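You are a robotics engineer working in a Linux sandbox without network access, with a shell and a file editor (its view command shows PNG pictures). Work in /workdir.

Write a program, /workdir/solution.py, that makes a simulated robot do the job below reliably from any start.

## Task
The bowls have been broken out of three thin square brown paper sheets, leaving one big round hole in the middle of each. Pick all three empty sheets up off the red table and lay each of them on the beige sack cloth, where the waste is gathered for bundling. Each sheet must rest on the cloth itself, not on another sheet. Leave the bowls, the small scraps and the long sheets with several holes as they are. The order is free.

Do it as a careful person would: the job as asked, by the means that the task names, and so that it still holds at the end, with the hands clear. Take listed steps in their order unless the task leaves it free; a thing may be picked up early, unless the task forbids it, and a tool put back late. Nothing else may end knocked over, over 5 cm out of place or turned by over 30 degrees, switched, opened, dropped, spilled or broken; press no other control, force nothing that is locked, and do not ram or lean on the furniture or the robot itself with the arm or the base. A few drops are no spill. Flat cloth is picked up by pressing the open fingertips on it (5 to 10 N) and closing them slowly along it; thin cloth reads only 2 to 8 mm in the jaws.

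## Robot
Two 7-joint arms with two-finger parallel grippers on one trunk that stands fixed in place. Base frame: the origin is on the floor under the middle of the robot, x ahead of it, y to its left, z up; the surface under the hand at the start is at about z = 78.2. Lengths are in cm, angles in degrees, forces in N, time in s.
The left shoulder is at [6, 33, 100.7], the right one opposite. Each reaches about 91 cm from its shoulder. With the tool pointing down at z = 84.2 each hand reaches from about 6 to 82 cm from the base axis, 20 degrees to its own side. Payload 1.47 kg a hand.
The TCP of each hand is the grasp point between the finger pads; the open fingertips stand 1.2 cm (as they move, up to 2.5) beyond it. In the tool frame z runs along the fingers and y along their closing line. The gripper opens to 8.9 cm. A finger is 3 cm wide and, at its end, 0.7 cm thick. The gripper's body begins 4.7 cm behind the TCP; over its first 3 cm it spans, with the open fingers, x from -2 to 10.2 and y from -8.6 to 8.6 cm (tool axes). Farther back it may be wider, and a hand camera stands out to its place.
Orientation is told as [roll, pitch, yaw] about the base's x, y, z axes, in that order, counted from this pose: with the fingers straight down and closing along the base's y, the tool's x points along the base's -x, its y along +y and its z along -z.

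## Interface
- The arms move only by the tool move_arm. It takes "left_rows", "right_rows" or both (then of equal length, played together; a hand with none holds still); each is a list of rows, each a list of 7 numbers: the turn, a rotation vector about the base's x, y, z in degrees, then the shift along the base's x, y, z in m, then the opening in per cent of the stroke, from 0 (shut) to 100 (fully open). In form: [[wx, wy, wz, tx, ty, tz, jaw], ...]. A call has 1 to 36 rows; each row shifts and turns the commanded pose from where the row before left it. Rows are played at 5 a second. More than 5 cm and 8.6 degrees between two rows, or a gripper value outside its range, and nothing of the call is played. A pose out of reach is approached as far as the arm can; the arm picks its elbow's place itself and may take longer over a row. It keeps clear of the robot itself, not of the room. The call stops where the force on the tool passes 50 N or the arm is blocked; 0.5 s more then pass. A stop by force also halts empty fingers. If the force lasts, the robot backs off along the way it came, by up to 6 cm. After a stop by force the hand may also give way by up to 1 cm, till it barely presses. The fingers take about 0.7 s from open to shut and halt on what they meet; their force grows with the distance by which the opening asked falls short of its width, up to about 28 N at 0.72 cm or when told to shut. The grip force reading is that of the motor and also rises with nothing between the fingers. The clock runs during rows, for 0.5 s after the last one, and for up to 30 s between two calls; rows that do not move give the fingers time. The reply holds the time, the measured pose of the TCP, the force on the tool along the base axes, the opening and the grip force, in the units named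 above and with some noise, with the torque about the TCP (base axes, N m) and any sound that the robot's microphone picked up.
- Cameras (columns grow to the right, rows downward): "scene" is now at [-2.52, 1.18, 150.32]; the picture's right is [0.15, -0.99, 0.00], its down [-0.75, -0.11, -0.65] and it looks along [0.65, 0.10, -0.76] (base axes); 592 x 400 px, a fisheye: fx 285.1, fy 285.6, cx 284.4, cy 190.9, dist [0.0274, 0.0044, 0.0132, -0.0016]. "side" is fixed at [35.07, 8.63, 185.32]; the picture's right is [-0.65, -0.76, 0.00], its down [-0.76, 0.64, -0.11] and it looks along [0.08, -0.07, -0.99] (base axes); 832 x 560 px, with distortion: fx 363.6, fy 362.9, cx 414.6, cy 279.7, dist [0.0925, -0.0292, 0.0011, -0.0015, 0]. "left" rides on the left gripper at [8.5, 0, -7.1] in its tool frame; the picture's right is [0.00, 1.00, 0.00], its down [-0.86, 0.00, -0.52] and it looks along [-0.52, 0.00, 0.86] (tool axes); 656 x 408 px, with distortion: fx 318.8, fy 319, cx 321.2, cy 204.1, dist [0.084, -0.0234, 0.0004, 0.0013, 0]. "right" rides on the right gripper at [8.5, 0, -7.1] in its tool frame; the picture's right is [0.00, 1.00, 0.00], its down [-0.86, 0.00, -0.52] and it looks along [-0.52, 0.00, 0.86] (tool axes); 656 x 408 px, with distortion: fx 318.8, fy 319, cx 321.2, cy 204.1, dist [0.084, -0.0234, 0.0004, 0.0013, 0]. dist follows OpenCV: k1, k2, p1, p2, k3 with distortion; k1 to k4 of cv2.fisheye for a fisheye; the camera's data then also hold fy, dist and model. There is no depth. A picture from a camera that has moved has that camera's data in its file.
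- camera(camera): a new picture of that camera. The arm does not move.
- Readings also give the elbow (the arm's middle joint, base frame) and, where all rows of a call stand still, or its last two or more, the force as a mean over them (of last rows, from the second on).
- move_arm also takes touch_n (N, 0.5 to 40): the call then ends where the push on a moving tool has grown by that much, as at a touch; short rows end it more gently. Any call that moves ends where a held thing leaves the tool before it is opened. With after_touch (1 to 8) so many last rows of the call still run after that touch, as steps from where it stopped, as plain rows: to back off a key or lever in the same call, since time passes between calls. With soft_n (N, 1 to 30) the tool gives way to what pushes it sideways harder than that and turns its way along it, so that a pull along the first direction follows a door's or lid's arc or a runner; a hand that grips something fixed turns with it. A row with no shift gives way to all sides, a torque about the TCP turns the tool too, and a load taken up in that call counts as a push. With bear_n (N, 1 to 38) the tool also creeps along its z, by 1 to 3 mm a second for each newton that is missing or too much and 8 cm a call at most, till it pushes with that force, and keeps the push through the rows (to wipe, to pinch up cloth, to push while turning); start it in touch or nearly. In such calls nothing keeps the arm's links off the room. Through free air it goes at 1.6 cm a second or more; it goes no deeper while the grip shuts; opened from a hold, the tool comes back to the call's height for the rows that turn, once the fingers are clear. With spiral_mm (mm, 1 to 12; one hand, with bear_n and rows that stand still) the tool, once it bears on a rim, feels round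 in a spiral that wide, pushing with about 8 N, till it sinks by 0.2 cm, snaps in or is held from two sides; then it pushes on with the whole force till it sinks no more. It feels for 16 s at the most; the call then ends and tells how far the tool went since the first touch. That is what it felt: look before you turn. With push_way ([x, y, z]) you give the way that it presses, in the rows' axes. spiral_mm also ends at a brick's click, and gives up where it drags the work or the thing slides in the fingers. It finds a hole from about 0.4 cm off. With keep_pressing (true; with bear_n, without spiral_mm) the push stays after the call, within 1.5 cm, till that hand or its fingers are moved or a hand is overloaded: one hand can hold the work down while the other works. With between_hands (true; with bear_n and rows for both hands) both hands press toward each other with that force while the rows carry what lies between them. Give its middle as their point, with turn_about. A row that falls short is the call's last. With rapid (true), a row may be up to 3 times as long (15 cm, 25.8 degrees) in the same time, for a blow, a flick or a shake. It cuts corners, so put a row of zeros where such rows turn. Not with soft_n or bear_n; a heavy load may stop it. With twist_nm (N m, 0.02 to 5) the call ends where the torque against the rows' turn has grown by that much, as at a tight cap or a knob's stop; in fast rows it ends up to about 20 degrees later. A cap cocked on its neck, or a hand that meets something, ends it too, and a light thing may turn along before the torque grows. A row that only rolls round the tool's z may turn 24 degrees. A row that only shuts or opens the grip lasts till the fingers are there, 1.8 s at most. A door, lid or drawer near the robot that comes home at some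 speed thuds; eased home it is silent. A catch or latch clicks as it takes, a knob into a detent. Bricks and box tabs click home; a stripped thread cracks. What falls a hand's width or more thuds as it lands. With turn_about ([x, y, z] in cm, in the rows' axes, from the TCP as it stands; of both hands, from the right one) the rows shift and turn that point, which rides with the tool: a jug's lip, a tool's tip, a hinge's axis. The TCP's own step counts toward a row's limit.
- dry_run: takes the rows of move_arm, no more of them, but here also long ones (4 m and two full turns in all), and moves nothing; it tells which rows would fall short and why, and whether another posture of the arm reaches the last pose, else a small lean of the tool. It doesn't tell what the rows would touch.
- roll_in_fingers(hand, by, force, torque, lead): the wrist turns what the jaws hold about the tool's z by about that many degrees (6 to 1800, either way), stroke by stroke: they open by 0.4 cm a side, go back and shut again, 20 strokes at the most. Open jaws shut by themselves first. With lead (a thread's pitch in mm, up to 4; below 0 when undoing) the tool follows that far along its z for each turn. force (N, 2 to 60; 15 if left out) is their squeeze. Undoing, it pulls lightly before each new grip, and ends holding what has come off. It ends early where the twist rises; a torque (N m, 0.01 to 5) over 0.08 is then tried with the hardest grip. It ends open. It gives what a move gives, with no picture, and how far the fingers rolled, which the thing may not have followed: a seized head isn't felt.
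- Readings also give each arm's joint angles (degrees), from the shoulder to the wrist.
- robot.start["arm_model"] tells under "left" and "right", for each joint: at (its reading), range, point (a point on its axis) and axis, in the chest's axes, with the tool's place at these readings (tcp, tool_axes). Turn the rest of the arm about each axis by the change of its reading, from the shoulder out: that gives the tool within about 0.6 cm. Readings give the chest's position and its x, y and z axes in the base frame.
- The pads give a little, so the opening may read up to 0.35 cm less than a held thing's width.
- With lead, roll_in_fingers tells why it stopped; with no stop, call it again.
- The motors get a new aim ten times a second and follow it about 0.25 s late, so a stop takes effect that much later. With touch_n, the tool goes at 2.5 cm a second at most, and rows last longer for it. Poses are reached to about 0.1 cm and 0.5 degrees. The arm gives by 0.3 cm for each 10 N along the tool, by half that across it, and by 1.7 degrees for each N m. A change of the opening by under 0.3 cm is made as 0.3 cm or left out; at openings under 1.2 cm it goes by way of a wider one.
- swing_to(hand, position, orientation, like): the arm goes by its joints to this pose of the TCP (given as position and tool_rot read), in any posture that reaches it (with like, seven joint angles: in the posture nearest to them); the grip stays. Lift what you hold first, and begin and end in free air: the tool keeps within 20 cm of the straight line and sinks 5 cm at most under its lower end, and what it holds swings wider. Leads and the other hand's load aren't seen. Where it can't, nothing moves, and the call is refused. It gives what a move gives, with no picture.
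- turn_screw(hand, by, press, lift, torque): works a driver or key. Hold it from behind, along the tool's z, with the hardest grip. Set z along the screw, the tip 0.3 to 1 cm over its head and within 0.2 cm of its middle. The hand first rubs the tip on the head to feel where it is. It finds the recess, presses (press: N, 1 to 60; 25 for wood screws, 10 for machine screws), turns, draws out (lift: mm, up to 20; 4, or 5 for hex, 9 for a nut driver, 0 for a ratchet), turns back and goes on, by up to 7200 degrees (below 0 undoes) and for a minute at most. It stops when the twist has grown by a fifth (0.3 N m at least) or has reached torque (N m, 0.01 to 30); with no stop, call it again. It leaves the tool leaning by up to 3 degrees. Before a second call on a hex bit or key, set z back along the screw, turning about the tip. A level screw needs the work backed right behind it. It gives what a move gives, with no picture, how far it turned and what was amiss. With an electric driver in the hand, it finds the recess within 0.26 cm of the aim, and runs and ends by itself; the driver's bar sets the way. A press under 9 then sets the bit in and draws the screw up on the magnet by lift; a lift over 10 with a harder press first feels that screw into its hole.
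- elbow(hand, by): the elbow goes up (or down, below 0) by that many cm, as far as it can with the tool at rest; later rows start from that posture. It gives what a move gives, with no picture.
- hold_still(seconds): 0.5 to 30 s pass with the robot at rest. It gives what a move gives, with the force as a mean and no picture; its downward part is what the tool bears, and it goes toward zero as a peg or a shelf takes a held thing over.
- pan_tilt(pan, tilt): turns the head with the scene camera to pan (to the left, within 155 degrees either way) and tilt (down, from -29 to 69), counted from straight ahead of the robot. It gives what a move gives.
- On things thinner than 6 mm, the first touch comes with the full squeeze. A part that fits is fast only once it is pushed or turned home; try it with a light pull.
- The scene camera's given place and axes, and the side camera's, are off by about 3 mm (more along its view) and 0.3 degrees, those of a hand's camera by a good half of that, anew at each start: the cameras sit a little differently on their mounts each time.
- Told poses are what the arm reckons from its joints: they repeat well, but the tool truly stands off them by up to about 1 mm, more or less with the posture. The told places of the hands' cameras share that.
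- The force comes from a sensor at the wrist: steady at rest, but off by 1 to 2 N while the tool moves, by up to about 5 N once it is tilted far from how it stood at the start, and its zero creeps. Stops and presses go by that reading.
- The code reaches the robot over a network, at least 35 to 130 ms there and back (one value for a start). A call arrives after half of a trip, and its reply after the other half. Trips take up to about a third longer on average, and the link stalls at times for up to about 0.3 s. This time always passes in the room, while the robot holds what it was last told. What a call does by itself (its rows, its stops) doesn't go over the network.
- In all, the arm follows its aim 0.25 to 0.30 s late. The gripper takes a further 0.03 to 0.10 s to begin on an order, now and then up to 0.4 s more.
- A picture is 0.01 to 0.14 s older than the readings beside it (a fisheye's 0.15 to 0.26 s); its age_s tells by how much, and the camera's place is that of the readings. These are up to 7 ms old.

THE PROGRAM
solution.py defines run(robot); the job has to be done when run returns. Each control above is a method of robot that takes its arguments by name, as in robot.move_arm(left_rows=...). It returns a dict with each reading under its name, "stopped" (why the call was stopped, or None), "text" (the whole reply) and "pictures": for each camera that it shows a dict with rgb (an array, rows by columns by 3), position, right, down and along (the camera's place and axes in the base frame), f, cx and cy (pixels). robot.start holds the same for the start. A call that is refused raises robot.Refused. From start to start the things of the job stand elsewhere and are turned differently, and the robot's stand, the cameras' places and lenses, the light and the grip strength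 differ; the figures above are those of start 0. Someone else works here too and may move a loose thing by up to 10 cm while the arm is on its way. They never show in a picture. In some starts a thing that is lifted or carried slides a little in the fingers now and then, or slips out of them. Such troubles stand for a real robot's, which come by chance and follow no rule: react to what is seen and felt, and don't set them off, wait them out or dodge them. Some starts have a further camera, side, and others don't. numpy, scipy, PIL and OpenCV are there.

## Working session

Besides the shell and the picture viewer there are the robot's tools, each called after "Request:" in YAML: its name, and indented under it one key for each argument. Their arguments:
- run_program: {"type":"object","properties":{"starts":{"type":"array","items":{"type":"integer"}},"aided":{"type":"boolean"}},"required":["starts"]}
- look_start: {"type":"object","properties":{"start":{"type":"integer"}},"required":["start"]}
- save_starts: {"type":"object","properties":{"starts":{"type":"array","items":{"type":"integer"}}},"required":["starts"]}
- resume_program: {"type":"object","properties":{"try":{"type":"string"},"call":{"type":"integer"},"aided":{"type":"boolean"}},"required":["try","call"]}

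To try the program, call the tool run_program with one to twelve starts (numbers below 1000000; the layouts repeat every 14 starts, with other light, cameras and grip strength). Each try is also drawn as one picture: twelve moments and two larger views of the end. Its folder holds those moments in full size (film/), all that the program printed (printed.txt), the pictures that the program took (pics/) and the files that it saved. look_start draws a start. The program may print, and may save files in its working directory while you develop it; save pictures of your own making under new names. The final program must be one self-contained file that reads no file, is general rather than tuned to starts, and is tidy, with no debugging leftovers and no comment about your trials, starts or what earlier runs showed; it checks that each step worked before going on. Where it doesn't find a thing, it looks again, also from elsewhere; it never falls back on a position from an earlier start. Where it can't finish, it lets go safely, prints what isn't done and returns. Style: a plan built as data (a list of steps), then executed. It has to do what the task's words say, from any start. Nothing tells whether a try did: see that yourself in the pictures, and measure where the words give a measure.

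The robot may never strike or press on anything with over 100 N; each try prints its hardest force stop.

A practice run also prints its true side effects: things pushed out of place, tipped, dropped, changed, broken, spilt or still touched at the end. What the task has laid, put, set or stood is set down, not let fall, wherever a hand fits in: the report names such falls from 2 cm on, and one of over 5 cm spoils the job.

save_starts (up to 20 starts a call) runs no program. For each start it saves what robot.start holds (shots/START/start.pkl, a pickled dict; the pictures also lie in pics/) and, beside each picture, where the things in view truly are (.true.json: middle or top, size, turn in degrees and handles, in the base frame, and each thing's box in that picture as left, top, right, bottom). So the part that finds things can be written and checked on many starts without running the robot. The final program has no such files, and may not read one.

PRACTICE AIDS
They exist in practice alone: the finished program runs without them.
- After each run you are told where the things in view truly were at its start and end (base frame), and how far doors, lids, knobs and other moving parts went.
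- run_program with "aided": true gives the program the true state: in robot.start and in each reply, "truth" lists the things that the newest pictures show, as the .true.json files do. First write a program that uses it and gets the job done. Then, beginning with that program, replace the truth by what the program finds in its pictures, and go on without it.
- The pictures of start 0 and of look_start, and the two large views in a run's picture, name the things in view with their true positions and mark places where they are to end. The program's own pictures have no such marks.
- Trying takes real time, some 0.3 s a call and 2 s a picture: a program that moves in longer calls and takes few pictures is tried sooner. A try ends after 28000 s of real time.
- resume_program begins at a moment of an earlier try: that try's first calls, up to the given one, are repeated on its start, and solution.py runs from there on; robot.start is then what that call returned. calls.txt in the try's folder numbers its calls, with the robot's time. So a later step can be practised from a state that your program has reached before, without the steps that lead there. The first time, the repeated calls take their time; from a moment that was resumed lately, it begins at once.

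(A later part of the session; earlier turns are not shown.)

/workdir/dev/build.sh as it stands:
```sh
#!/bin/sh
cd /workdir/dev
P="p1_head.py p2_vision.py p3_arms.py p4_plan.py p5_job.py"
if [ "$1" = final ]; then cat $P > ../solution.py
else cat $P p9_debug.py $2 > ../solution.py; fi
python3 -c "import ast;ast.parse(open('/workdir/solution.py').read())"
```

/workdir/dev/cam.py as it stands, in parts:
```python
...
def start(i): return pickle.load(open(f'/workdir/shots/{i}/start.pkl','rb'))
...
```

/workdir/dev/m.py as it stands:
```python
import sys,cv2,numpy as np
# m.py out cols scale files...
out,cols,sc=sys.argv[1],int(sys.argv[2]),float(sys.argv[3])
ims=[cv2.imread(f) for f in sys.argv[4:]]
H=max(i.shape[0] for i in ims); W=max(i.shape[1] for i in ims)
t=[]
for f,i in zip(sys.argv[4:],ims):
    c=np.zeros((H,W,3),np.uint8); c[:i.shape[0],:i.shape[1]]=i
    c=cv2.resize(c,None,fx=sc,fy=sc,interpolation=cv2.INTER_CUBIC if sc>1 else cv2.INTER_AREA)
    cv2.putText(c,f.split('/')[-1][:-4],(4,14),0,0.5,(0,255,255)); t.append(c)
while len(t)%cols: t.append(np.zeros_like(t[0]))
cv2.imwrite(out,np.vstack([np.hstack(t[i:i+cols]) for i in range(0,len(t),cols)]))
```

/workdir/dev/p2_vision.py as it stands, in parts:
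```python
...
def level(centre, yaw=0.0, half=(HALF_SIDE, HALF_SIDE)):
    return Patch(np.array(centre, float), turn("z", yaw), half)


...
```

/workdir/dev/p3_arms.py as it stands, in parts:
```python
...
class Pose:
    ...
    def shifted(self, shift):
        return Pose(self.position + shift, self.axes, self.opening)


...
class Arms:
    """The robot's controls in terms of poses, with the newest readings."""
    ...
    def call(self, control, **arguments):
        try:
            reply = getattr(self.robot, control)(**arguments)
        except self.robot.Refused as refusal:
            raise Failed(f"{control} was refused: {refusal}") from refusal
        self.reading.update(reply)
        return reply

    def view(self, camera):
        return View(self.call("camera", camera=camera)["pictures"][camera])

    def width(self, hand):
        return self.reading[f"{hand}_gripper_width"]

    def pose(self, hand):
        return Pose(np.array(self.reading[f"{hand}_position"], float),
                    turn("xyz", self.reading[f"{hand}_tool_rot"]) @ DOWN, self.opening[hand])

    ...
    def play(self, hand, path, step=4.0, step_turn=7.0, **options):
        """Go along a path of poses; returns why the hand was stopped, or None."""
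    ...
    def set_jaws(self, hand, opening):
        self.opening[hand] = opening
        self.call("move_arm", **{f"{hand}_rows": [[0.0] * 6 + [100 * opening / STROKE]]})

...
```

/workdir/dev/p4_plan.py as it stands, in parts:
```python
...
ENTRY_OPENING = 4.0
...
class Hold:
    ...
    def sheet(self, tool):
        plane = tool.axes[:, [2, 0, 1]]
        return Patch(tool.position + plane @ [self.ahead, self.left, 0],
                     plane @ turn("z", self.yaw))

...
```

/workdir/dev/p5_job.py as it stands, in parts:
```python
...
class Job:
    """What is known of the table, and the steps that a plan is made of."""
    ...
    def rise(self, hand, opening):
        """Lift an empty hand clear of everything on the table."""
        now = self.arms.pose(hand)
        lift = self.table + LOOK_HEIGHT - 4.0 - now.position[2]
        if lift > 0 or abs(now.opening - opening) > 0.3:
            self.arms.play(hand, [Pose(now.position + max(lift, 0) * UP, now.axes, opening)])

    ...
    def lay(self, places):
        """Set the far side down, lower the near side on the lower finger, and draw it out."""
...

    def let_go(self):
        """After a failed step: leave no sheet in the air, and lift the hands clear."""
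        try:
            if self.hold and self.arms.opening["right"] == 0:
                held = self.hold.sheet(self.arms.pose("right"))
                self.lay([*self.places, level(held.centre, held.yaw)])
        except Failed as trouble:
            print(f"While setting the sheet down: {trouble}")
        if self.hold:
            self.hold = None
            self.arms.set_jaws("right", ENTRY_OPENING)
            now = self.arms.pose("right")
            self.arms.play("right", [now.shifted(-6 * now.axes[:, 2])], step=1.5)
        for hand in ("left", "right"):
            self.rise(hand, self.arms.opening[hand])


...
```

View /workdir/dev/v.png

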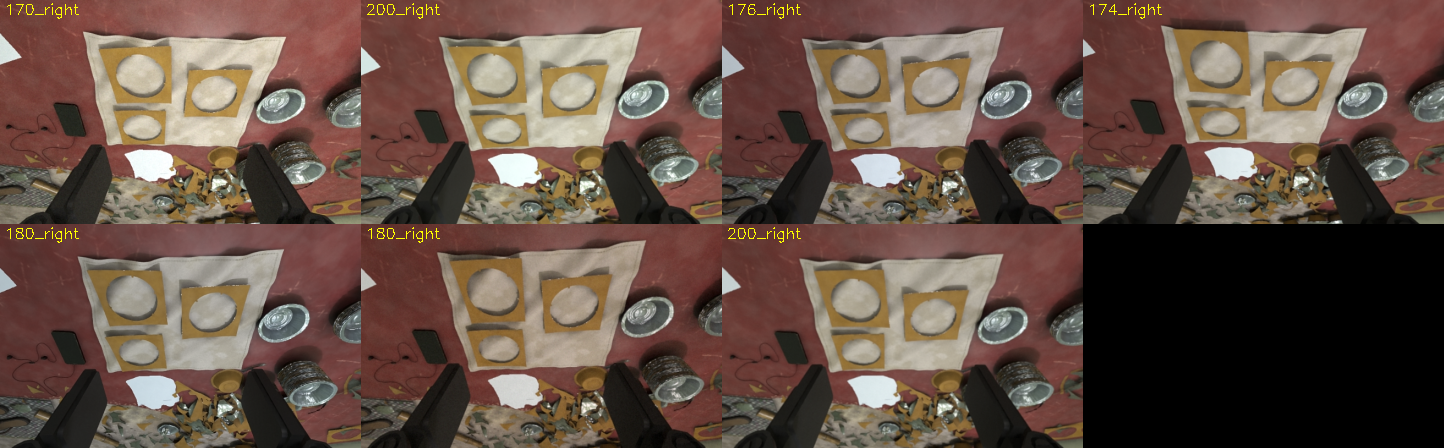

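Request:
run_program:
  starts: [4207,4208,4209,4210,4211,4212,4213,31415,271828,654321,808080,999001]

```text
start 4207: the program ran to its end; ended at 307 s after 154 calls; force stops 0; side effects: none; picture: runs/032_start4207/film.png
truly, at the start (base frame, cm): pressed paper sheet middle [37.8, 30.3, 78.5], turned -31.0 degrees; sack cloth middle [80.7, -30.9, 79.0], its own corners [[69.3, 0.0, 78.3], [54.2, -44.8, 78.5], [91.3, -62.5, 79.4], [107.5, -14.9, 78.8]], 94% lying open; pressed paper sheet middle [38.7, -10.1, 78.4], turned -152.0 degrees; pressed paper sheet middle [42.8, -42.8, 78.5], turned 78.0 degrees; paper offcut middle [61.3, 16.8, 78.7], turned -89.0 degrees; paper offcut middle [64.6, 14.4, 78.5], turned -86.0 degrees; paper offcut middle [60.2, 22.3, 78.5], turned -90.0 degrees; long paper trimming middle [63.6, 21.0, 79.2], its own corners [[56.8, 26.6, 79.0], [60.0, 22.0, 79.6], [71.0, 16.0, 78.5], [57.9, 27.5, 78.9]], 100% lying open; paper offcut middle [65.1, 18.7, 78.7], turned -90.0 degrees; paper offcut middle [62.4, 23.0, 78.7], turned -90.0 degrees; paper offcut middle [63.4, 22.4, 78.9], turned -89.0 degrees; paper offcut middle [62.0, 26.6, 80.9], turned -99.0 degrees; paper offcut middle [61.6, 27.9, 78.4], turned -90.0 degrees; paper offcut middle [70.4, 21.3, 80.6], turned -90.0 degrees
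truly, at the end (base frame, cm): pressed paper sheet middle [85.3, -45.4, 80.2], turned -104.0 degrees; sack cloth middle [80.6, -31.0, 78.9], its own corners [[69.5, 0.1, 78.3], [53.8, -45.5, 78.5], [91.3, -62.5, 79.2], [107.6, -14.9, 78.8]], 95% lying open; pressed paper sheet middle [65.2, -37.7, 80.6], turned 166.0 degrees; pressed paper sheet middle [80.4, -19.1, 80.3], turned 72.0 degrees; kitchen scale tare button middle [34.4, 63.5, 80.1], slid to -0.0 (shut 0.0, open 0.2); kitchen scale middle [43.0, 69.0, 79.1], turned -90.0 degrees
truly, parts that move: kitchen scale tare button slides from 0 (shut) to 2 (open) mm: -0 at the start, -0 to -0 on the way, -0 at the end
All three sheets lie on the cloth, side by side.

start 4208: the program ran to its end; ended at 317 s after 174 calls; force stops 0; side effects: none; picture: runs/032_start4208/film.png
truly, at the start (base frame, cm): pressed paper sheet middle [33.6, 22.9, 78.5], turned -158.0 degrees; sack cloth middle [75.7, -25.9, 79.0], its own corners [[64.3, 5.0, 78.3], [49.2, -39.8, 78.5], [86.3, -57.5, 79.4], [102.5, -9.9, 78.8]], 94% lying open; pressed paper sheet middle [37.2, -1.9, 78.4], turned 74.0 degrees; pressed paper sheet middle [36.2, -37.8, 78.5], turned 14.0 degrees; paper offcut middle [56.3, 21.8, 78.7], turned -89.0 degrees; paper offcut middle [59.6, 19.4, 78.5], turned -86.0 degrees; paper offcut middle [60.1, 23.7, 78.7], turned -90.0 degrees; paper offcut middle [55.2, 27.3, 78.5], turned -90.0 degrees; long paper trimming middle [58.6, 26.0, 79.2], its own corners [[51.8, 31.6, 79.0], [55.0, 27.0, 79.6], [66.0, 21.0, 78.5], [52.9, 32.5, 78.9]], 100% lying open; paper offcut middle [58.4, 27.4, 78.9], turned -89.0 degrees; paper offcut middle [57.4, 28.0, 78.7], turned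 -90.0 degrees; paper offcut middle [57.0, 31.6, 80.9], turned -99.0 degrees; paper offcut middle [65.4, 26.3, 80.6], turned -90.0 degrees; paper offcut middle [56.6, 32.9, 78.4], turned -90.0 degrees
truly, at the end (base frame, cm): pressed paper sheet middle [61.7, -33.1, 80.6], turned 160.0 degrees; sack cloth middle [75.5, -26.0, 78.9], its own corners [[64.5, 5.1, 78.3], [48.7, -40.5, 78.5], [86.2, -57.5, 79.0], [102.6, -9.9, 78.8]], 95% lying open; pressed paper sheet middle [81.4, -41.7, 80.0], turned 73.0 degrees; pressed paper sheet middle [74.6, -14.2, 80.3], turned -20.0 degrees; kitchen scale tare button middle [29.4, 68.5, 80.1], slid to -0.0 (shut 0.0, open 0.2); kitchen scale middle [38.0, 74.0, 79.1], turned -90.0 degrees
truly, parts that move: kitchen scale tare button slides from 0 (shut) to 2 (open) mm: -0 at the start, -0 to -0 on the way, -0 at the end
Looking again: the sheet has moved
All three sheets lie on the cloth, side by side.

start 4209: the program ran to its end; ended at 444 s after 292 calls; force stops 0; side effects: none; picture: runs/032_start4209/film.png
truly, at the start (base frame, cm): pressed paper sheet middle [39.5, 17.0, 78.5], turned 91.0 degrees; sack cloth middle [80.7, -30.9, 79.0], its own corners [[69.3, 0.0, 78.3], [54.2, -44.8, 78.5], [91.3, -62.5, 79.4], [107.5, -14.9, 78.8]], 94% lying open; pressed paper sheet middle [39.5, -6.9, 78.4], turned -90.0 degrees; pressed paper sheet middle [36.6, -33.6, 78.5], turned 94.0 degrees; paper offcut middle [61.3, 16.8, 78.7], turned -89.0 degrees; paper offcut middle [64.6, 14.4, 78.5], turned -86.0 degrees; paper offcut middle [60.2, 22.3, 78.5], turned -90.0 degrees; paper offcut middle [65.1, 18.7, 78.7], turned -90.0 degrees; long paper trimming middle [63.6,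 21.0, 79.2], its own corners [[56.8, 26.6, 79.0], [60.0, 22.0, 79.6], [71.0, 16.0, 78.5], [57.9, 27.5, 78.9]], 100% lying open; paper offcut middle [62.4, 23.0, 78.7], turned -90.0 degrees; paper offcut middle [63.4, 22.4, 78.9], turned -89.0 degrees; paper offcut middle [62.0, 26.6, 80.9], turned -99.0 degrees; paper offcut middle [61.6, 27.9, 78.4], turned -90.0 degrees; paper offcut middle [70.4, 21.3, 80.6], turned -90.0 degrees
truly, at the end (base frame, cm): pressed paper sheet middle [86.6, -46.1, 79.8], turned 68.0 degrees; sack cloth middle [81.5, -31.4, 78.8], its own corners [[72.0, 0.2, 78.3], [53.9, -44.8, 78.5], [90.7, -63.5, 78.9], [109.3, -16.5, 78.7]], 96% lying open; pressed paper sheet middle [67.8, -36.8, 80.4], turned -110.0 degrees; pressed paper sheet middle [72.1, -12.7, 79.6], turned 51.0 degrees; kitchen scale tare button middle [34.4, 63.5, 80.1], slid to -0.0 (shut 0.0, open 0.2); kitchen scale middle [43.0, 69.0, 79.1], turned -90.0 degrees
truly, parts that move: kitchen scale tare button slides from 0 (shut) to 2 (open) mm: -0 at the start, -0 to -0 on the way, -0 at the end
Looking again: the right hand did not get there: stopped in row 9 (right hand): the held thing left the tool; the commanded pose is now the measured one
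Looking again: a sheet is not to be seen
Looking again: a sheet is not to be seen
Looking again: a sheet is not to be seen
Looking again: a sheet is not to be seen
Looking again: a sheet is not to be seen
Looking again: a sheet is not to be seen
Looking again: a sheet is not to be seen
Looking again: a sheet is not to be seen
Looking again: a sheet is not to be seen
Not done: only 2 of 3 sheets lie well on the cloth.

start 4210: the program ran to its end; ended at 300 s after 162 calls; force stops 0; side effects: none; picture: runs/032_start4210/film.png
truly, at the start (base frame, cm): pressed paper sheet middle [33.9, 34.1, 78.5], turned -123.0 degrees; sack cloth middle [75.7, -25.9, 79.0], its own corners [[64.3, 5.0, 78.3], [49.2, -39.8, 78.5], [86.3, -57.5, 79.4], [102.5, -9.9, 78.8]], 94% lying open; pressed paper sheet middle [38.9, 4.2, 78.4], turned 179.0 degrees; pressed paper sheet middle [39.1, -34.7, 78.5], turned -177.0 degrees; paper offcut middle [56.3, 21.8, 78.7], turned -89.0 degrees; paper offcut middle [59.6, 19.4, 78.5], turned -86.0 degrees; paper offcut middle [55.2, 27.3, 78.5], turned -90.0 degrees; long paper trimming middle [58.6, 26.0, 79.2], its own corners [[51.8, 31.6, 79.0], [55.0, 27.0, 79.6], [66.0, 21.0, 78.5], [52.9, 32.5, 78.9]], 100% lying open; paper offcut middle [60.1, 23.7, 78.7], turned -90.0 degrees; paper offcut middle [57.4, 28.0, 78.7], turned -90.0 degrees; paper offcut middle [58.4, 27.4, 78.9], turned -89.0 degrees; paper offcut middle [57.0, 31.6, 80.9], turned -99.0 degrees; paper offcut middle [65.4, 26.3, 80.6], turned -90.0 degrees; paper offcut middle [56.6, 32.9, 78.4], turned -90.0 degrees; long paper trimming middle [69.6, 32.7, 81.6], its own corners [[68.2, 39.4, 80.7], [65.4, 28.7, 81.7], [71.2, 27.4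, 82.0], [70.9, 36.2, 81.4]], 100% lying open; foil paper bowl middle [65.9, 36.2, 79.9], turned -60.0 degrees
truly, at the end (base frame, cm): pressed paper sheet middle [61.5, -29.6, 80.6], turned 164.0 degrees; sack cloth middle [75.5, -26.0, 78.9], its own corners [[64.4, 5.1, 78.3], [48.7, -40.7, 78.5], [86.2, -57.5, 79.0], [102.6, -9.9, 78.8]], 96% lying open; pressed paper sheet middle [79.9, -41.0, 80.0], turned 165.0 degrees; pressed paper sheet middle [75.0, -12.0, 80.2], turned 162.0 degrees; kitchen scale tare button middle [29.4, 68.5, 80.1], slid to -0.0 (shut 0.0, open 0.2); kitchen scale middle [38.0, 74.0, 79.1], turned -90.0 degrees
truly, parts that move: kitchen scale tare button slides from 0 (shut) to 2 (open) mm: -0 at the start, -0 to -0 on the way, -0 at the end
All three sheets lie on the cloth, side by side.

start 4211: the program ran to its end; ended at 300 s after 154 calls; force stops 0; side effects: none; picture: runs/032_start4211/film.png
truly, at the start (base frame, cm): pressed paper sheet middle [37.4, 37.6, 78.5], turned -16.0 degrees; sack cloth middle [80.7, -25.9, 79.0], its own corners [[69.3, 5.0, 78.3], [54.2, -39.8, 78.5], [91.3, -57.5, 79.4], [107.5, -9.9, 78.8]], 94% lying open; pressed paper sheet middle [39.0, 4.4, 78.4], turned 147.0 degrees; pressed paper sheet middle [41.0, -35.1, 78.5], turned -116.0 degrees; paper offcut middle [61.3, 21.8, 78.7], turned -89.0 degrees; paper offcut middle [60.2, 27.3, 78.5], turned -90.0 degrees; paper offcut middle [64.6, 19.4, 78.5], turned -86.0 degrees; long paper trimming middle [63.6, 26.0, 79.2], its own corners [[56.8, 31.6, 79.0], [60.0, 27.0, 79.6], [71.0, 21.0, 78.5], [57.9, 32.5, 78.9]], 100% lying open; paper offcut middle [62.4, 28.0, 78.7], turned -90.0 degrees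; paper offcut middle [65.1, 23.7, 78.7], turned -90.0 degrees; paper offcut middle [62.0, 31.6, 80.9], turned -99.0 degrees; paper offcut middle [63.4, 27.4, 78.9], turned -89.0 degrees; paper offcut middle [61.6, 32.9, 78.4], turned -90.0 degrees; paper offcut middle [70.4, 26.3, 80.6], turned -90.0 degrees; foil paper bowl middle [70.9, 36.2, 79.9], turned -60.0 degrees; long paper trimming middle [74.6, 32.7, 81.6], its own corners [[73.2, 39.4, 80.7], [70.4, 28.7, 81.7], [76.2, 27.4, 82.0], [75.9, 36.2, 81.4]], 100% lying open
truly, at the end (base frame, cm): pressed paper sheet middle [66.9, -33.5, 80.6], turned -17.0 degrees; sack cloth middle [80.5, -26.0, 78.8], its own corners [[69.5, 5.1, 78.3], [53.7, -40.6, 78.5], [91.3, -57.5, 79.0], [107.7, -9.9, 78.8]], 96% lying open; pressed paper sheet middle [86.9, -41.5, 79.9], turned 73.0 degrees; pressed paper sheet middle [79.6, -14.9, 80.2], turned -107.0 degrees; kitchen scale tare button middle [34.4, 68.5, 80.1], slid to -0.0 (shut 0.0, open 0.2); kitchen scale middle [43.0, 74.0, 79.1], turned -90.0 degrees
truly, parts that move: kitchen scale tare button slides from 0 (shut) to 2 (open) mm: -0 at the start, -0 to -0 on the way, -0 at the end
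All three sheets lie on the cloth, side by side.

start 4212: the program ran to its end; ended at 346 s after 175 calls; force stops 0; side effects: none; picture: runs/032_start4212/film.png
truly, at the start (base frame, cm): pressed paper sheet middle [41.3, 24.5, 78.5], turned 14.0 degrees; sack cloth middle [80.7, -30.9, 79.0], its own corners [[69.3, 0.1, 78.3], [54.2, -44.8, 78.5], [91.3, -62.5, 79.4], [107.5, -14.9, 78.8]], 94% lying open; pressed paper sheet middle [41.0, -12.9, 78.4], turned 25.0 degrees; pressed paper sheet middle [37.8, -50.3, 78.5], turned -106.0 degrees; paper offcut middle [61.3, 16.8, 78.7], turned -89.0 degrees; paper offcut middle [64.6, 14.5, 78.5], turned -86.0 degrees; paper offcut middle [65.1, 18.7, 78.7], turned -90.0 degrees; paper offcut middle [60.2, 22.3, 78.5], turned -90.0 degrees; long paper trimming middle [63.6, 21.0, 79.2], its own corners [[56.8, 26.6, 79.0], [60.0, 22.0, 79.6], [71.0, 16.0, 78.5], [57.9, 27.5, 78.9]], 100% lying open; paper offcut middle [63.4, 22.4, 78.9], turned -89.0 degrees; paper offcut middle [62.3, 23.0, 78.7], turned -90.0 degrees; paper offcut middle [62.0, 26.6, 80.9], turned -99.0 degrees; paper offcut middle [70.4, 21.3, 80.6], turned -90.0 degrees; paper offcut middle [61.6, 27.9, 78.4], turned -90.0 degrees; long paper trimming middle [74.6, 27.7, 81.6], its own corners [[73.1, 34.4, 80.7], [70.4, 23.7, 81.7], [76.2, 22.4, 82.0], [75.9, 31.3, 81.4]], 100% lying open; foil paper bowl middle [70.9, 31.2, 79.9], turned -60.0 degrees
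truly, at the end (base frame, cm): pressed paper sheet middle [86.2, -45.7, 79.8], turned -18.0 degrees; sack cloth middle [80.5, -31.0, 78.8], its own corners [[69.4, 0.1, 78.3], [53.5, -45.9, 78.5], [91.2, -62.5, 78.9], [107.7, -14.9, 78.8]], 96% lying open; pressed paper sheet middle [67.8, -37.6, 80.4], turned -17.0 degrees; pressed paper sheet middle [79.9, -19.1, 80.1], turned -107.0 degrees; kitchen scale tare button middle [34.4, 63.5, 80.1], slid to -0.0 (shut 0.0, open 0.2); kitchen scale middle [43.0, 69.0, 79.1], turned -90.0 degrees
truly, parts that move: kitchen scale tare button slides from 0 (shut) to 2 (open) mm: -0 at the start, -0 to -0 on the way, -0 at the end
Looking again: the sheet has moved
All three sheets lie on the cloth, side by side.

start 4213: the program ran to its end; ended at 272 s after 137 calls; force stops 0; side effects: none; picture: runs/032_start4213/film.png
truly, at the start (base frame, cm): pressed paper sheet middle [35.5, 29.2, 78.5], turned 103.0 degrees; sack cloth middle [75.7, -30.9, 79.0], its own corners [[64.3, 0.0, 78.3], [49.2, -44.8, 78.5], [86.3, -62.5, 79.4], [102.5, -14.9, 78.8]], 94% lying open; pressed paper sheet middle [33.7, 3.0, 78.4], turned 123.0 degrees; pressed paper sheet middle [32.3, -32.2, 78.5], turned 75.0 degrees; paper offcut middle [56.3, 16.8, 78.7], turned -89.0 degrees; paper offcut middle [59.6, 14.4, 78.5], turned -86.0 degrees; paper offcut middle [55.2, 22.3, 78.5], turned -90.0 degrees; paper offcut middle [60.1, 18.7, 78.7], turned -90.0 degrees; long paper trimming middle [58.6, 21.0, 79.2], its own corners [[51.8, 26.6, 79.0], [55.0, 22.0, 79.6], [66.0, 16.0, 78.5], [52.9, 27.5, 78.9]], 100% lying open; paper offcut middle [57.4, 23.0, 78.7], turned -90.0 degrees; paper offcut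 middle [58.4, 22.4, 78.9], turned -89.0 degrees; paper offcut middle [57.0, 26.6, 80.9], turned -99.0 degrees; paper offcut middle [65.4, 21.3, 80.6], turned -90.0 degrees; paper offcut middle [56.6, 27.9, 78.4], turned -90.0 degrees; long paper trimming middle [69.6, 27.7, 81.6], its own corners [[68.2, 34.4, 80.7], [65.4, 23.7, 81.7], [71.2, 22.4, 82.0], [70.9, 31.2, 81.4]], 100% lying open; foil paper bowl middle [65.9, 31.2, 79.9], turned -60.0 degrees
truly, at the end (base frame, cm): pressed paper sheet middle [62.0, -38.1, 80.4], turned 71.0 degrees; sack cloth middle [75.4, -31.0, 78.8], its own corners [[64.5, 0.1, 78.3], [48.5, -45.8, 78.5], [86.2, -62.5, 78.9], [102.6, -14.9, 78.8]], 96% lying open; pressed paper sheet middle [81.4, -46.4, 79.8], turned 72.0 degrees; pressed paper sheet middle [75.0, -19.3, 80.1], turned 72.0 degrees; kitchen scale middle [38.0, 69.0, 79.1], turned -90.0 degrees
truly, parts that move: kitchen scale tare button slides from 0 (shut) to 2 (open) mm: -0 at the start, -0 to -0 on the way, -0 at the end
All three sheets lie on the cloth, side by side.

start 31415: the program ran to its end; ended at 259 s after 137 calls; force stops 0; side effects: none; picture: runs/032_start31415/film.png
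truly, at the start (base frame, cm): pressed paper sheet middle [35.5, 29.2, 78.5], turned 103.0 degrees; sack cloth middle [75.7, -30.9, 79.0], its own corners [[64.3, 0.0, 78.3], [49.2, -44.8, 78.5], [86.3, -62.5, 79.4], [102.5, -14.9, 78.8]], 94% lying open; pressed paper sheet middle [33.7, 3.0, 78.4], turned 123.0 degrees; pressed paper sheet middle [32.3, -32.2, 78.5], turned 75.0 degrees; paper offcut middle [56.3, 16.8, 78.7], turned -89.0 degrees; paper offcut middle [59.6, 14.4, 78.5], turned -86.0 degrees; paper offcut middle [55.2, 22.3, 78.5], turned -90.0 degrees; paper offcut middle [60.1, 18.7, 78.7], turned -90.0 degrees; long paper trimming middle [58.6, 21.0, 79.2], its own corners [[51.8, 26.6, 79.0], [55.0, 22.0, 79.6], [66.0, 16.0, 78.5], [52.9, 27.5, 78.9]], 100% lying open; paper offcut middle [57.4, 23.0, 78.7], turned -90.0 degrees; paper offcut middle [58.4, 22.4, 78.9], turned -89.0 degrees; paper offcut middle [57.0, 26.6, 80.9], turned -99.0 degrees; paper offcut middle [65.4, 21.3, 80.6], turned -90.0 degrees; paper offcut middle [56.6, 27.9, 78.4], turned -90.0 degrees; long paper trimming middle [69.6, 27.7, 81.6], its own corners [[68.2, 34.4, 80.7], [65.4, 23.7, 81.7], [71.2, 22.4, 82.0], [70.9, 31.2, 81.4]], 100% lying open; foil paper bowl middle [65.9, 31.2, 79.9], turned -60.0 degrees
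truly, at the end (base frame, cm): pressed paper sheet middle [61.1, -37.1, 80.5], turned 70.0 degrees; sack cloth middle [75.5, -31.0, 78.9], its own corners [[64.5, 0.1, 78.3], [48.7, -45.6, 78.5], [86.2, -62.5, 79.0], [102.6, -14.9, 78.8]], 96% lying open; pressed paper sheet middle [81.4, -45.7, 79.9], turned 72.0 degrees; pressed paper sheet middle [74.5, -19.2, 80.3], turned 68.0 degrees; kitchen scale tare button middle [29.4, 63.5, 80.1], slid to -0.0 (shut 0.0, open 0.2); kitchen scale middle [38.0, 69.0, 79.1], turned -90.0 degrees
truly, parts that move: kitchen scale tare button slides from 0 (shut) to 2 (open) mm: -0 at the start, -0 to -0 on the way, -0 at the end
All three sheets lie on the cloth, side by side.

start 271828: the program ran to its end; ended at 322 s after 167 calls; force stops 0; side effects: none; picture: runs/032_start271828/film.png
truly, at the start (base frame, cm): pressed paper sheet middle [40.3, 27.3, 78.5], turned 98.0 degrees; sack cloth middle [80.7, -30.9, 79.0], its own corners [[69.3, 0.1, 78.3], [54.2, -44.8, 78.5], [91.3, -62.5, 79.4], [107.5, -14.9, 78.8]], 94% lying open; pressed paper sheet middle [39.5, -6.9, 78.4], turned -90.0 degrees; pressed paper sheet middle [43.5, -27.5, 78.5], turned -86.0 degrees; paper offcut middle [61.3, 16.8, 78.7], turned -89.0 degrees; paper offcut middle [60.2, 22.3, 78.5], turned -90.0 degrees; paper offcut middle [64.6, 14.5, 78.5], turned -86.0 degrees; long paper trimming middle [63.6, 21.0, 79.2], its own corners [[56.8, 26.6, 79.0], [60.0, 22.0, 79.6], [71.0, 16.0, 78.5], [57.9, 27.5, 78.9]], 100% lying open; paper offcut middle [62.3, 23.0, 78.7], turned -90.0 degrees; paper offcut middle [65.1, 18.7, 78.7], turned -90.0 degrees; paper offcut middle [62.0, 26.6, 80.9], turned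 -99.0 degrees; paper offcut middle [63.4, 22.4, 78.9], turned -89.0 degrees; paper offcut middle [61.6, 27.9, 78.4], turned -90.0 degrees; paper offcut middle [70.4, 21.3, 80.6], turned -90.0 degrees; foil paper bowl middle [70.9, 31.2, 79.9], turned -60.0 degrees; long paper trimming middle [74.6, 27.7, 81.6], its own corners [[73.1, 34.4, 80.7], [70.4, 23.7, 81.7], [76.2, 22.4, 82.0], [75.9, 31.3, 81.4]], 100% lying open
truly, at the end (base frame, cm): pressed paper sheet middle [86.1, -46.1, 80.0], turned 72.0 degrees; sack cloth middle [80.5, -30.9, 78.9], its own corners [[69.4, 0.1, 78.3], [53.8, -45.4, 78.5], [91.2, -62.5, 79.0], [107.6, -14.9, 78.8]], 95% lying open; pressed paper sheet middle [66.0, -37.8, 80.6], turned -106.0 degrees; pressed paper sheet middle [79.5, -19.0, 80.3], turned -108.0 degrees; kitchen scale tare button middle [34.4, 63.5, 80.1], slid to -0.0 (shut 0.0, open 0.2); kitchen scale middle [43.0, 69.0, 79.1], turned -90.0 degrees
truly, parts that move: kitchen scale tare button slides from 0 (shut) to 2 (open) mm: -0 at the start, -0 to -0 on the way, -0 at the end
Looking again: the sheet has moved
All three sheets lie on the cloth, side by side.

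start 654321: the program ran to its end; ended at 290 s after 145 calls; force stops 0; side effects: none; picture: runs/032_start654321/film.png
truly, at the start (base frame, cm): pressed paper sheet middle [39.0, 35.5, 78.5], turned -35.0 degrees; sack cloth middle [80.7, -25.9, 79.0], its own corners [[69.3, 5.0, 78.3], [54.2, -39.8, 78.5], [91.3, -57.5, 79.4], [107.5, -9.9, 78.8]], 94% lying open; pressed paper sheet middle [40.6, 0.3, 78.4], turned -56.0 degrees; pressed paper sheet middle [41.5, -27.2, 78.5], turned -46.0 degrees; paper offcut middle [61.3, 21.8, 78.7], turned -89.0 degrees; paper offcut middle [60.2, 27.3, 78.5], turned -90.0 degrees; paper offcut middle [64.6, 19.4, 78.5], turned -86.0 degrees; long paper trimming middle [63.6, 26.0, 79.2], its own corners [[56.8, 31.6, 79.0], [60.0, 27.0, 79.6], [71.0, 21.0, 78.5], [57.9, 32.5, 78.9]], 100% lying open; paper offcut middle [62.4, 28.0, 78.7], turned -90.0 degrees; paper offcut middle [65.1, 23.7, 78.7], turned -90.0 degrees; paper offcut middle [62.0, 31.6, 80.9], turned -99.0 degrees; paper offcut middle [63.4, 27.4, 78.9], turned -89.0 degrees; paper offcut middle [61.6, 32.9, 78.4], turned -90.0 degrees
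truly, at the end (base frame, cm): pressed paper sheet middle [67.8, -32.8, 80.3], turned -111.0 degrees; sack cloth middle [80.4, -26.0, 78.8], its own corners [[69.4, 5.1, 78.3], [53.4, -41.1, 78.5], [91.2, -57.6, 78.9], [107.7, -9.9, 78.8]], 96% lying open; pressed paper sheet middle [86.6, -41.0, 79.8], turned -108.0 degrees; pressed paper sheet middle [80.3, -14.4, 80.1], turned -109.0 degrees; kitchen scale middle [43.0, 74.0, 79.1], turned -90.0 degrees
All three sheets lie on the cloth, side by side.

start 808080: the program ran to its end; ended at 309 s after 164 calls; force stops 0; side effects: none; picture: runs/032_start808080/film.png
truly, at the start (base frame, cm): pressed paper sheet middle [36.5, 29.0, 78.5], turned -10.0 degrees; sack cloth middle [80.7, -20.9, 79.0], its own corners [[69.3, 10.0, 78.3], [54.2, -34.8, 78.5], [91.3, -52.5, 79.4], [107.5, -4.9, 78.8]], 94% lying open; pressed paper sheet middle [37.7, 7.7, 78.4], turned -177.0 degrees; pressed paper sheet middle [40.8, -17.6, 78.5], turned 107.0 degrees; paper offcut middle [61.3, 26.8, 78.7], turned -89.0 degrees; paper offcut middle [60.2, 32.3, 78.5], turned -90.0 degrees; paper offcut middle [64.6, 24.4, 78.5], turned -86.0 degrees; long paper trimming middle [63.6, 31.0, 79.2], its own corners [[56.8, 36.6, 79.0], [60.0, 32.0, 79.6], [71.0, 26.0, 78.5], [57.9, 37.5, 78.9]], 100% lying open; paper offcut middle [65.1, 28.7, 78.7], turned -90.0 degrees; paper offcut middle [62.4, 33.0, 78.7], turned -90.0 degrees; paper offcut middle [63.4, 32.4, 78.9], turned -89.0 degrees; paper offcut middle [62.0, 36.6, 80.9], turned -99.0 degrees; paper offcut middle [61.6, 37.9, 78.4], turned -90.0 degrees; paper offcut middle [70.4, 31.3, 80.6], turned -90.0 degrees
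truly, at the end (base frame, cm): pressed paper sheet middle [67.3, -27.8, 80.4], turned -18.0 degrees; sack cloth middle [80.5, -21.0, 78.8], its own corners [[69.4, 10.1, 78.3], [53.5, -35.8, 78.5], [91.2, -52.6, 78.9], [107.6, -4.9, 78.8]], 96% lying open; pressed paper sheet middle [86.3, -35.9, 79.8], turned 163.0 degrees; pressed paper sheet middle [80.0, -9.1, 80.1], turned 72.0 degrees; kitchen scale tare button middle [34.4, 73.5, 80.1], slid to -0.0 (shut 0.0, open 0.2); kitchen scale middle [43.0, 79.0, 79.1], turned -90.0 degrees
truly, parts that move: kitchen scale tare button slides from 0 (shut) to 2 (open) mm: -0 at the start, -0 to -0 on the way, -0 at the end
Looking again: the sheet has moved
All three sheets lie on the cloth, side by side.

start 999001: the program ran to its end; ended at 280 s after 145 calls; force stops 0; side effects: none; picture: runs/032_start999001/film.png
truly, at the start (base frame, cm): pressed paper sheet middle [39.0, 35.5, 78.5], turned -35.0 degrees; sack cloth middle [80.7, -25.9, 79.0], its own corners [[69.3, 5.0, 78.3], [54.2, -39.8, 78.5], [91.3, -57.5, 79.4], [107.5, -9.9, 78.8]], 94% lying open; pressed paper sheet middle [40.6, 0.3, 78.4], turned -56.0 degrees; pressed paper sheet middle [41.5, -27.2, 78.5], turned -46.0 degrees; paper offcut middle [61.3, 21.8, 78.7], turned -89.0 degrees; paper offcut middle [64.6, 19.4, 78.5], turned -86.0 degrees; paper offcut middle [60.2, 27.3, 78.5], turned -90.0 degrees; paper offcut middle [65.1, 23.7, 78.7], turned -90.0 degrees; long paper trimming middle [63.6, 26.0, 79.2], its own corners [[56.8, 31.6, 79.0], [60.0, 27.0, 79.6], [71.0, 21.0, 78.5], [57.9, 32.5, 78.9]], 100% lying open; paper offcut middle [62.4, 28.0, 78.7], turned -90.0 degrees; paper offcut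 middle [63.4, 27.4, 78.9], turned -89.0 degrees; paper offcut middle [62.0, 31.6, 80.9], turned -99.0 degrees; paper offcut middle [70.4, 26.3, 80.6], turned -90.0 degrees; paper offcut middle [61.6, 32.9, 78.4], turned -90.0 degrees; long paper trimming middle [74.6, 32.7, 81.6], its own corners [[73.2, 39.4, 80.7], [70.4, 28.7, 81.7], [76.2, 27.4, 82.0], [75.9, 36.2, 81.4]], 100% lying open; foil paper bowl middle [70.9, 36.2, 79.9], turned -60.0 degrees
truly, at the end (base frame, cm): pressed paper sheet middle [66.5, -32.1, 80.5], turned -110.0 degrees; sack cloth middle [80.5, -26.0, 78.9], its own corners [[69.4, 5.1, 78.3], [53.6, -40.7, 78.5], [91.3, -57.5, 79.0], [107.6, -9.9, 78.8]], 96% lying open; pressed paper sheet middle [86.3, -40.6, 79.9], turned -107.0 degrees; pressed paper sheet middle [79.6, -13.8, 80.3], turned -109.0 degrees; kitchen scale tare button middle [34.4, 68.5, 80.1], slid to -0.0 (shut 0.0, open 0.2); kitchen scale middle [43.0, 74.0, 79.1], turned -90.0 degrees
truly, parts that move: kitchen scale tare button slides from 0 (shut) to 2 (open) mm: -0 at the start, -0 to -0 on the way, -0 at the end
All three sheets lie on the cloth, side by side.
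```

View /workdir/runs/032_start4209/film.png

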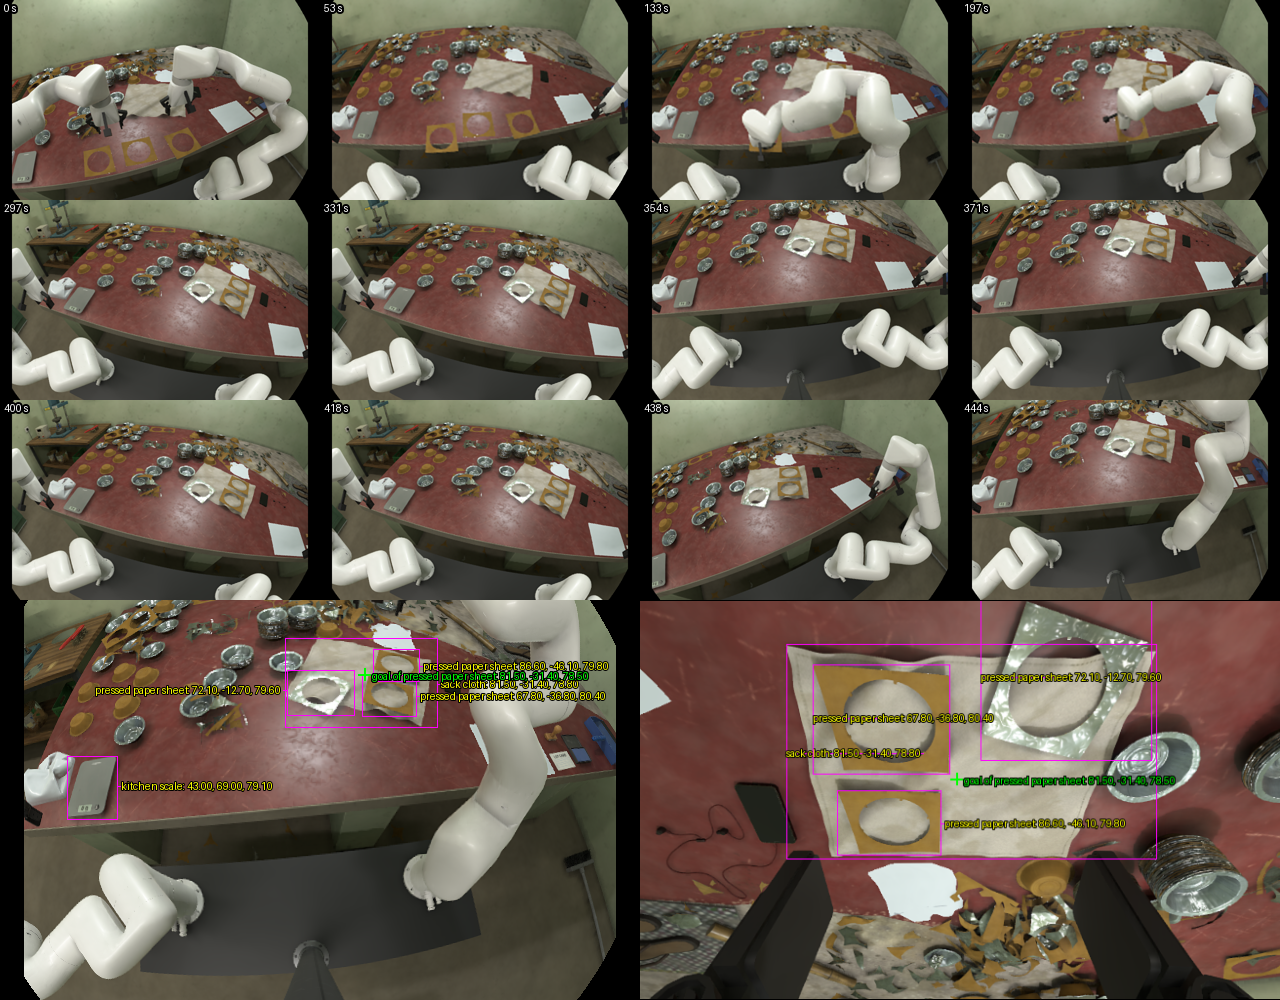

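```bash
cd /workdir/runs/032_start4209 && sed -n '128,165p' calls.txt | tr '\n' ';'; echo; ls pics | grep png | tail -42 | tr '\n' ' '
```

```text
128 249.7 s move_arm;129 251.5 s move_arm;130 253.9 s move_arm;131 255.1 s move_arm;132 256.1 s move_arm;133 257.9 s move_arm;134 258.0 s camera;135 258.1 s dry_run;136 260.2 s move_arm;137 260.3 s dry_run;138 262.5 s move_arm;139 264.1 s move_arm;140 265.1 s move_arm;141 267.1 s move_arm;142 269.5 s move_arm;143 270.9 s move_arm;144 272.1 s move_arm;145 277.2 s swing_to;146 277.3 s camera;147 278.9 s pan_tilt;148 280.0 s hold_still;149 280.1 s camera;150 281.9 s pan_tilt;151 282.9 s hold_still;152 283.0 s camera;153 284.6 s pan_tilt;154 285.6 s hold_still;155 285.7 s camera;156 288.8 s swing_to;157 288.8 s camera;158 291.9 s swing_to;159 293.2 s pan_tilt;160 294.3 s hold_still;161 294.3 s camera;162 296.0 s pan_tilt;163 297.0 s hold_still;164 297.1 s camera;165 298.9 s pan_tilt;
198_scene.png 200_right.png 204_scene.png 207_scene.png 210_scene.png 213_scene.png 215_right.png 219_scene.png 222_scene.png 225_scene.png 228_scene.png 230_right.png 234_scene.png 237_scene.png 240_scene.png 243_scene.png 245_right.png 249_scene.png 252_scene.png 255_scene.png 258_scene.png 260_right.png 264_scene.png 267_scene.png 270_scene.png 273_scene.png 275_right.png 279_scene.png 282_scene.png 285_scene.png 288_scene.png 290_right.png 294_scene.png 297_scene.png 300_scene.png 303_scene.png 305_right.png 309_scene.png 312_scene.png 315_scene.png 318_scene.png 320_right.png 
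```

```bash
cd /workdir/dev && cat > e13.py <<'EOF'


def run(robot):
    job = Job(robot); a = job.arms
    print({k: v for k, v in robot.start.items() if k.startswith('right') or k in ('stopped','clock')})
    print(robot.start['text'][-600:])
    a.view('scene'); a.view('right')
    a.call('hold_still', seconds=1.0)
    a.view('scene'); a.view('right')
    try: a.view('side')
    except Failed: pass
EOF
./build.sh debug e13.py
```

```text
(no output)
```

Request:
resume_program:
  try: "032_start4209"
  call: 136
  aided: true

```text
start 4209: the program ran to its end; ended at 268 s after 6 calls; force stops 0; side effects: pressed sheet is still touched; picture: runs/033_start4209/film.png
truly, at the start (base frame, cm): pressed paper sheet middle [39.5, 17.0, 78.5], turned 91.0 degrees; sack cloth middle [80.7, -30.9, 79.0], its own corners [[69.3, 0.0, 78.3], [54.2, -44.8, 78.5], [91.3, -62.5, 79.4], [107.5, -14.9, 78.8]], 94% lying open; pressed paper sheet middle [39.5, -6.9, 78.4], turned -90.0 degrees; pressed paper sheet middle [36.6, -33.6, 78.5], turned 94.0 degrees; paper offcut middle [61.3, 16.8, 78.7], turned -89.0 degrees; paper offcut middle [64.6, 14.4, 78.5], turned -86.0 degrees; paper offcut middle [60.2, 22.3, 78.5], turned -90.0 degrees; paper offcut middle [65.1, 18.7, 78.7], turned -90.0 degrees; long paper trimming middle [63.6, 21.0, 79.2], its own corners [[56.8, 26.6, 79.0], [60.0, 22.0, 79.6], [71.0, 16.0, 78.5], [57.9, 27.5, 78.9]], 100% lying open; paper offcut middle [62.4, 23.0, 78.7], turned -90.0 degrees; paper offcut middle [63.4, 22.4, 78.9], turned -89.0 degrees; paper offcut middle [62.0, 26.6, 80.9], turned -99.0 degrees; paper offcut middle [61.6, 27.9, 78.4], turned -90.0 degrees; paper offcut middle [70.4,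 21.3, 80.6], turned -90.0 degrees
truly, at the end (base frame, cm): pressed paper sheet middle [86.3, -45.4, 79.9], turned 70.0 degrees; sack cloth middle [80.5, -31.0, 78.8], its own corners [[69.4, 0.1, 78.3], [53.6, -45.9, 78.5], [91.2, -62.5, 78.9], [107.6, -14.9, 78.8]], 96% lying open; pressed paper sheet middle [67.0, -36.9, 80.3], turned -107.0 degrees; pressed paper sheet middle [79.3, -18.3, 85.9], turned 79.0 degrees; foil paper bowl middle [89.1, -1.4, 79.9], turned -80.0 degrees; paper offcut middle [64.6, 14.4, 78.5], turned -86.0 degrees; kitchen scale tare button middle [34.4, 63.5, 80.1], slid to -0.0 (shut 0.0, open 0.2); paper offcut middle [61.3, 16.8, 78.7], turned -89.0 degrees; paper offcut middle [65.1, 18.7, 78.7], turned -90.0 degrees; paper offcut middle [70.4, 21.3, 80.6], turned -90.0 degrees; long paper trimming middle [63.6, 21.0, 79.2], its own corners [[56.8, 26.6, 79.0], [60.0, 22.0, 79.6], [71.0, 16.0, 78.5], [57.9, 27.5, 78.9]], 100% lying open; paper offcut middle [63.4, 22.4, 78.9], turned -89.0 degrees; kitchen scale middle [43.0, 69.0, 79.1], turned -90.0 degrees; top bowl of the low stack middle [94.5, 17.6, 82.4], turned -102.0 degrees; foil paper bowl middle [94.5, 17.6, 82.0], turned -102.0 degrees; foil paper bowl middle [94.5, 17.6, 81.5], turned -102.0 degrees
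truly, parts that move: kitchen scale tare button slides from 0 (shut) to 2 (open) mm: -0 at the start, -0 to -0 on the way, -0 at the end
{'stopped': None, 'clock': 265.7, 'right_position': [71.87, -15.11, 88.7], 'right_tool_rot': [70.3, -0.2, -111.3], 'right_force': [0.9, 1.1, 2.4], 'right_torque': [0.09, 0.35, -0.2], 'right_gripper_width': 0.1, 'right_grasp_force': 23.6, 'right_joint angles': [40.2, 34.0, -18.0, 104.7, -105.7, 39.6, 50.6], 'right_elbow': [22.69, -21.01, 122.21], "right joints allow a turn about the tool's z of": [120.0, -230.0]}
: 0.0
left_joint angles: [46.5, -88.3, -35.2, 121.5, -51.7, 132.8, -175.7]
left_elbow: [-11.9, 56.2, 105.88]
right_position: [71.87, -15.11, 88.7]
right_tool_rot: [70.3, -0.2, -111.3]
right_force: [0.9, 1.1, 2.4]
right_torque: [0.09, 0.35, -0.2]
right_gripper_width: 0.1
right_grasp_force: 23.6
right_joint angles: [40.2, 34.0, -18.0, 104.7, -105.7, 39.6, 50.6]
right_elbow: [22.69, -21.01, 122.21]
right joints allow a turn about the tool's z of: [120.0, -230.0]
chest position: [-0.0, 0.02, 100.68]
chest axes: [[1.0, 0.0, 0.0], [0.0, 1.0, -0.0001], [0.0, 0.0001, 1.0]]
head pan, tilt: [-6.1, 48.1]
      TRUTH scene [((67.0, -36.9, 80.3), -107.0, 1), ((79.4, -18.3, 85.9), 79.0, 20), ((86.3, -45.4, 79.9), 70.0, 4)] [[80.5, -31.0, 78.8]]
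      TRUTH scene [((67.0, -36.9, 80.3), -107.0, 1), ((79.3, -18.3, 85.9), 79.0, 20), ((86.3, -45.4, 79.9), 70.0, 4)] [[80.5, -31.0, 78.8]]
```

```bash
cd /workdir/dev && python3 - <<'EOF'
s=open('p5_job.py').read()
old=s[s.index("    def let_go(self):"):s.index("def run(robot)")]
new='''    def pinches(self):
        """Whether the shut fingers still have the sheet between them."""
        lost = "left the tool" in (self.arms.reading.get("stopped") or "")
        return self.arms.opening["right"] == 0 and self.arms.width("right") > 0 and not lost

    def let_go(self):
        """After a failed step: set a held sheet down, or back away from it, and lift the hands."""
        try:
            if self.hold and self.pinches():
                held = self.hold.sheet(self.arms.pose("right"))
                self.lay([*self.places, level(held.centre, held.yaw)])
        except Failed as trouble:
            print(f"While setting the sheet down: {trouble}")
        if self.hold:
            self.hold = None
            self.arms.set_jaws("right", ENTRY_OPENING)
            now = self.arms.pose("right")
            self.arms.play("right", [now.shifted(-6 * now.axes[:, 2])], step=1.5)
        for hand in ("left", "right"):
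            self.rise(hand, self.arms.opening[hand])


'''
open('p5_job.py','w').write(s.replace(old,new))
EOF
cat > e14.py <<'EOF'


_c2 = Arms.call
def _c3(self, control, **a):
    r = _c2(self, control, **a)
    if control == 'move_arm' and r['stopped'] and 'left the tool' in r['stopped']:
        print('SLIPPED', r['text'][:300].replace('\n', ' | '))
        keep = dict(self.reading)
        self.view('scene'); self.view('right')
        self.reading.update(keep)
    return r
Arms.call = _c3
EOF
./build.sh debug e14.py; python3 m.py v.png 2 1 ../runs/032_start4209/pics/{1[56]?,17?}_scene.png 2>/dev/null; ls ../runs/032_start4209/pics | grep png | sed -n '25,36p' | tr '\n' ' '
```

```text
117_right.png 121_right.png 129_right.png 133_right.png 139_right.png 142_right.png 148_right.png 153_right.png 161_scene.png 174_scene.png 177_scene.png 180_scene.png 
```

Request:
run_program:
  starts: [4209]
  aided: true

```text
start 4209: the program ran to its end; ended at 277 s after 145 calls; force stops 0; side effects: none; picture: runs/034_start4209/film.png
truly, at the start (base frame, cm): pressed paper sheet middle [39.5, 17.0, 78.5], turned 91.0 degrees; sack cloth middle [80.7, -30.9, 79.0], its own corners [[69.3, 0.0, 78.3], [54.2, -44.8, 78.5], [91.3, -62.5, 79.4], [107.5, -14.9, 78.8]], 94% lying open; pressed paper sheet middle [39.5, -6.9, 78.4], turned -90.0 degrees; pressed paper sheet middle [36.6, -33.6, 78.5], turned 94.0 degrees; paper offcut middle [61.3, 16.8, 78.7], turned -89.0 degrees; paper offcut middle [64.6, 14.4, 78.5], turned -86.0 degrees; paper offcut middle [60.2, 22.3, 78.5], turned -90.0 degrees; paper offcut middle [65.1, 18.7, 78.7], turned -90.0 degrees; long paper trimming middle [63.6, 21.0, 79.2], its own corners [[56.8,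 26.6, 79.0], [60.0, 22.0, 79.6], [71.0, 16.0, 78.5], [57.9, 27.5, 78.9]], 100% lying open; paper offcut middle [62.4, 23.0, 78.7], turned -90.0 degrees; paper offcut middle [63.4, 22.4, 78.9], turned -89.0 degrees; paper offcut middle [62.0, 26.6, 80.9], turned -99.0 degrees; paper offcut middle [61.6, 27.9, 78.4], turned -90.0 degrees; paper offcut middle [70.4, 21.3, 80.6], turned -90.0 degrees
truly, at the end (base frame, cm): pressed paper sheet middle [86.1, -45.6, 79.9], turned 70.0 degrees; sack cloth middle [80.5, -31.0, 78.8], its own corners [[69.5, 0.1, 78.3], [53.6, -45.8, 78.5], [91.2, -62.5, 79.0], [107.7, -14.9, 78.8]], 96% lying open; pressed paper sheet middle [67.3, -37.2, 80.4], turned -107.0 degrees; pressed paper sheet middle [80.2, -18.3, 80.1], turned 72.0 degrees; kitchen scale tare button middle [34.4, 63.5, 80.1], slid to -0.0 (shut 0.0, open 0.2); kitchen scale middle [43.0, 69.0, 79.1], turned -90.0 degrees
truly, parts that move: kitchen scale tare button slides from 0 (shut) to 2 (open) mm: -0 at the start, -0 to -0 on the way, -0 at the end
                                                                                                                                                                                                                                                                                                                                                                                                                                                                                                                                                                                                                                                                                                                                                                                                                                                                                                                                                                                                                                                                                                                                                                                                                                                                                                                                                             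                                                                                                                                                                                                                                                                                                                                                                                                                                                                                                                                                                                                                                                                                                                                                                                                                                                                                                                                                                                                                                                                                                                                                                                     
All three sheets lie on the cloth, side by side.
```

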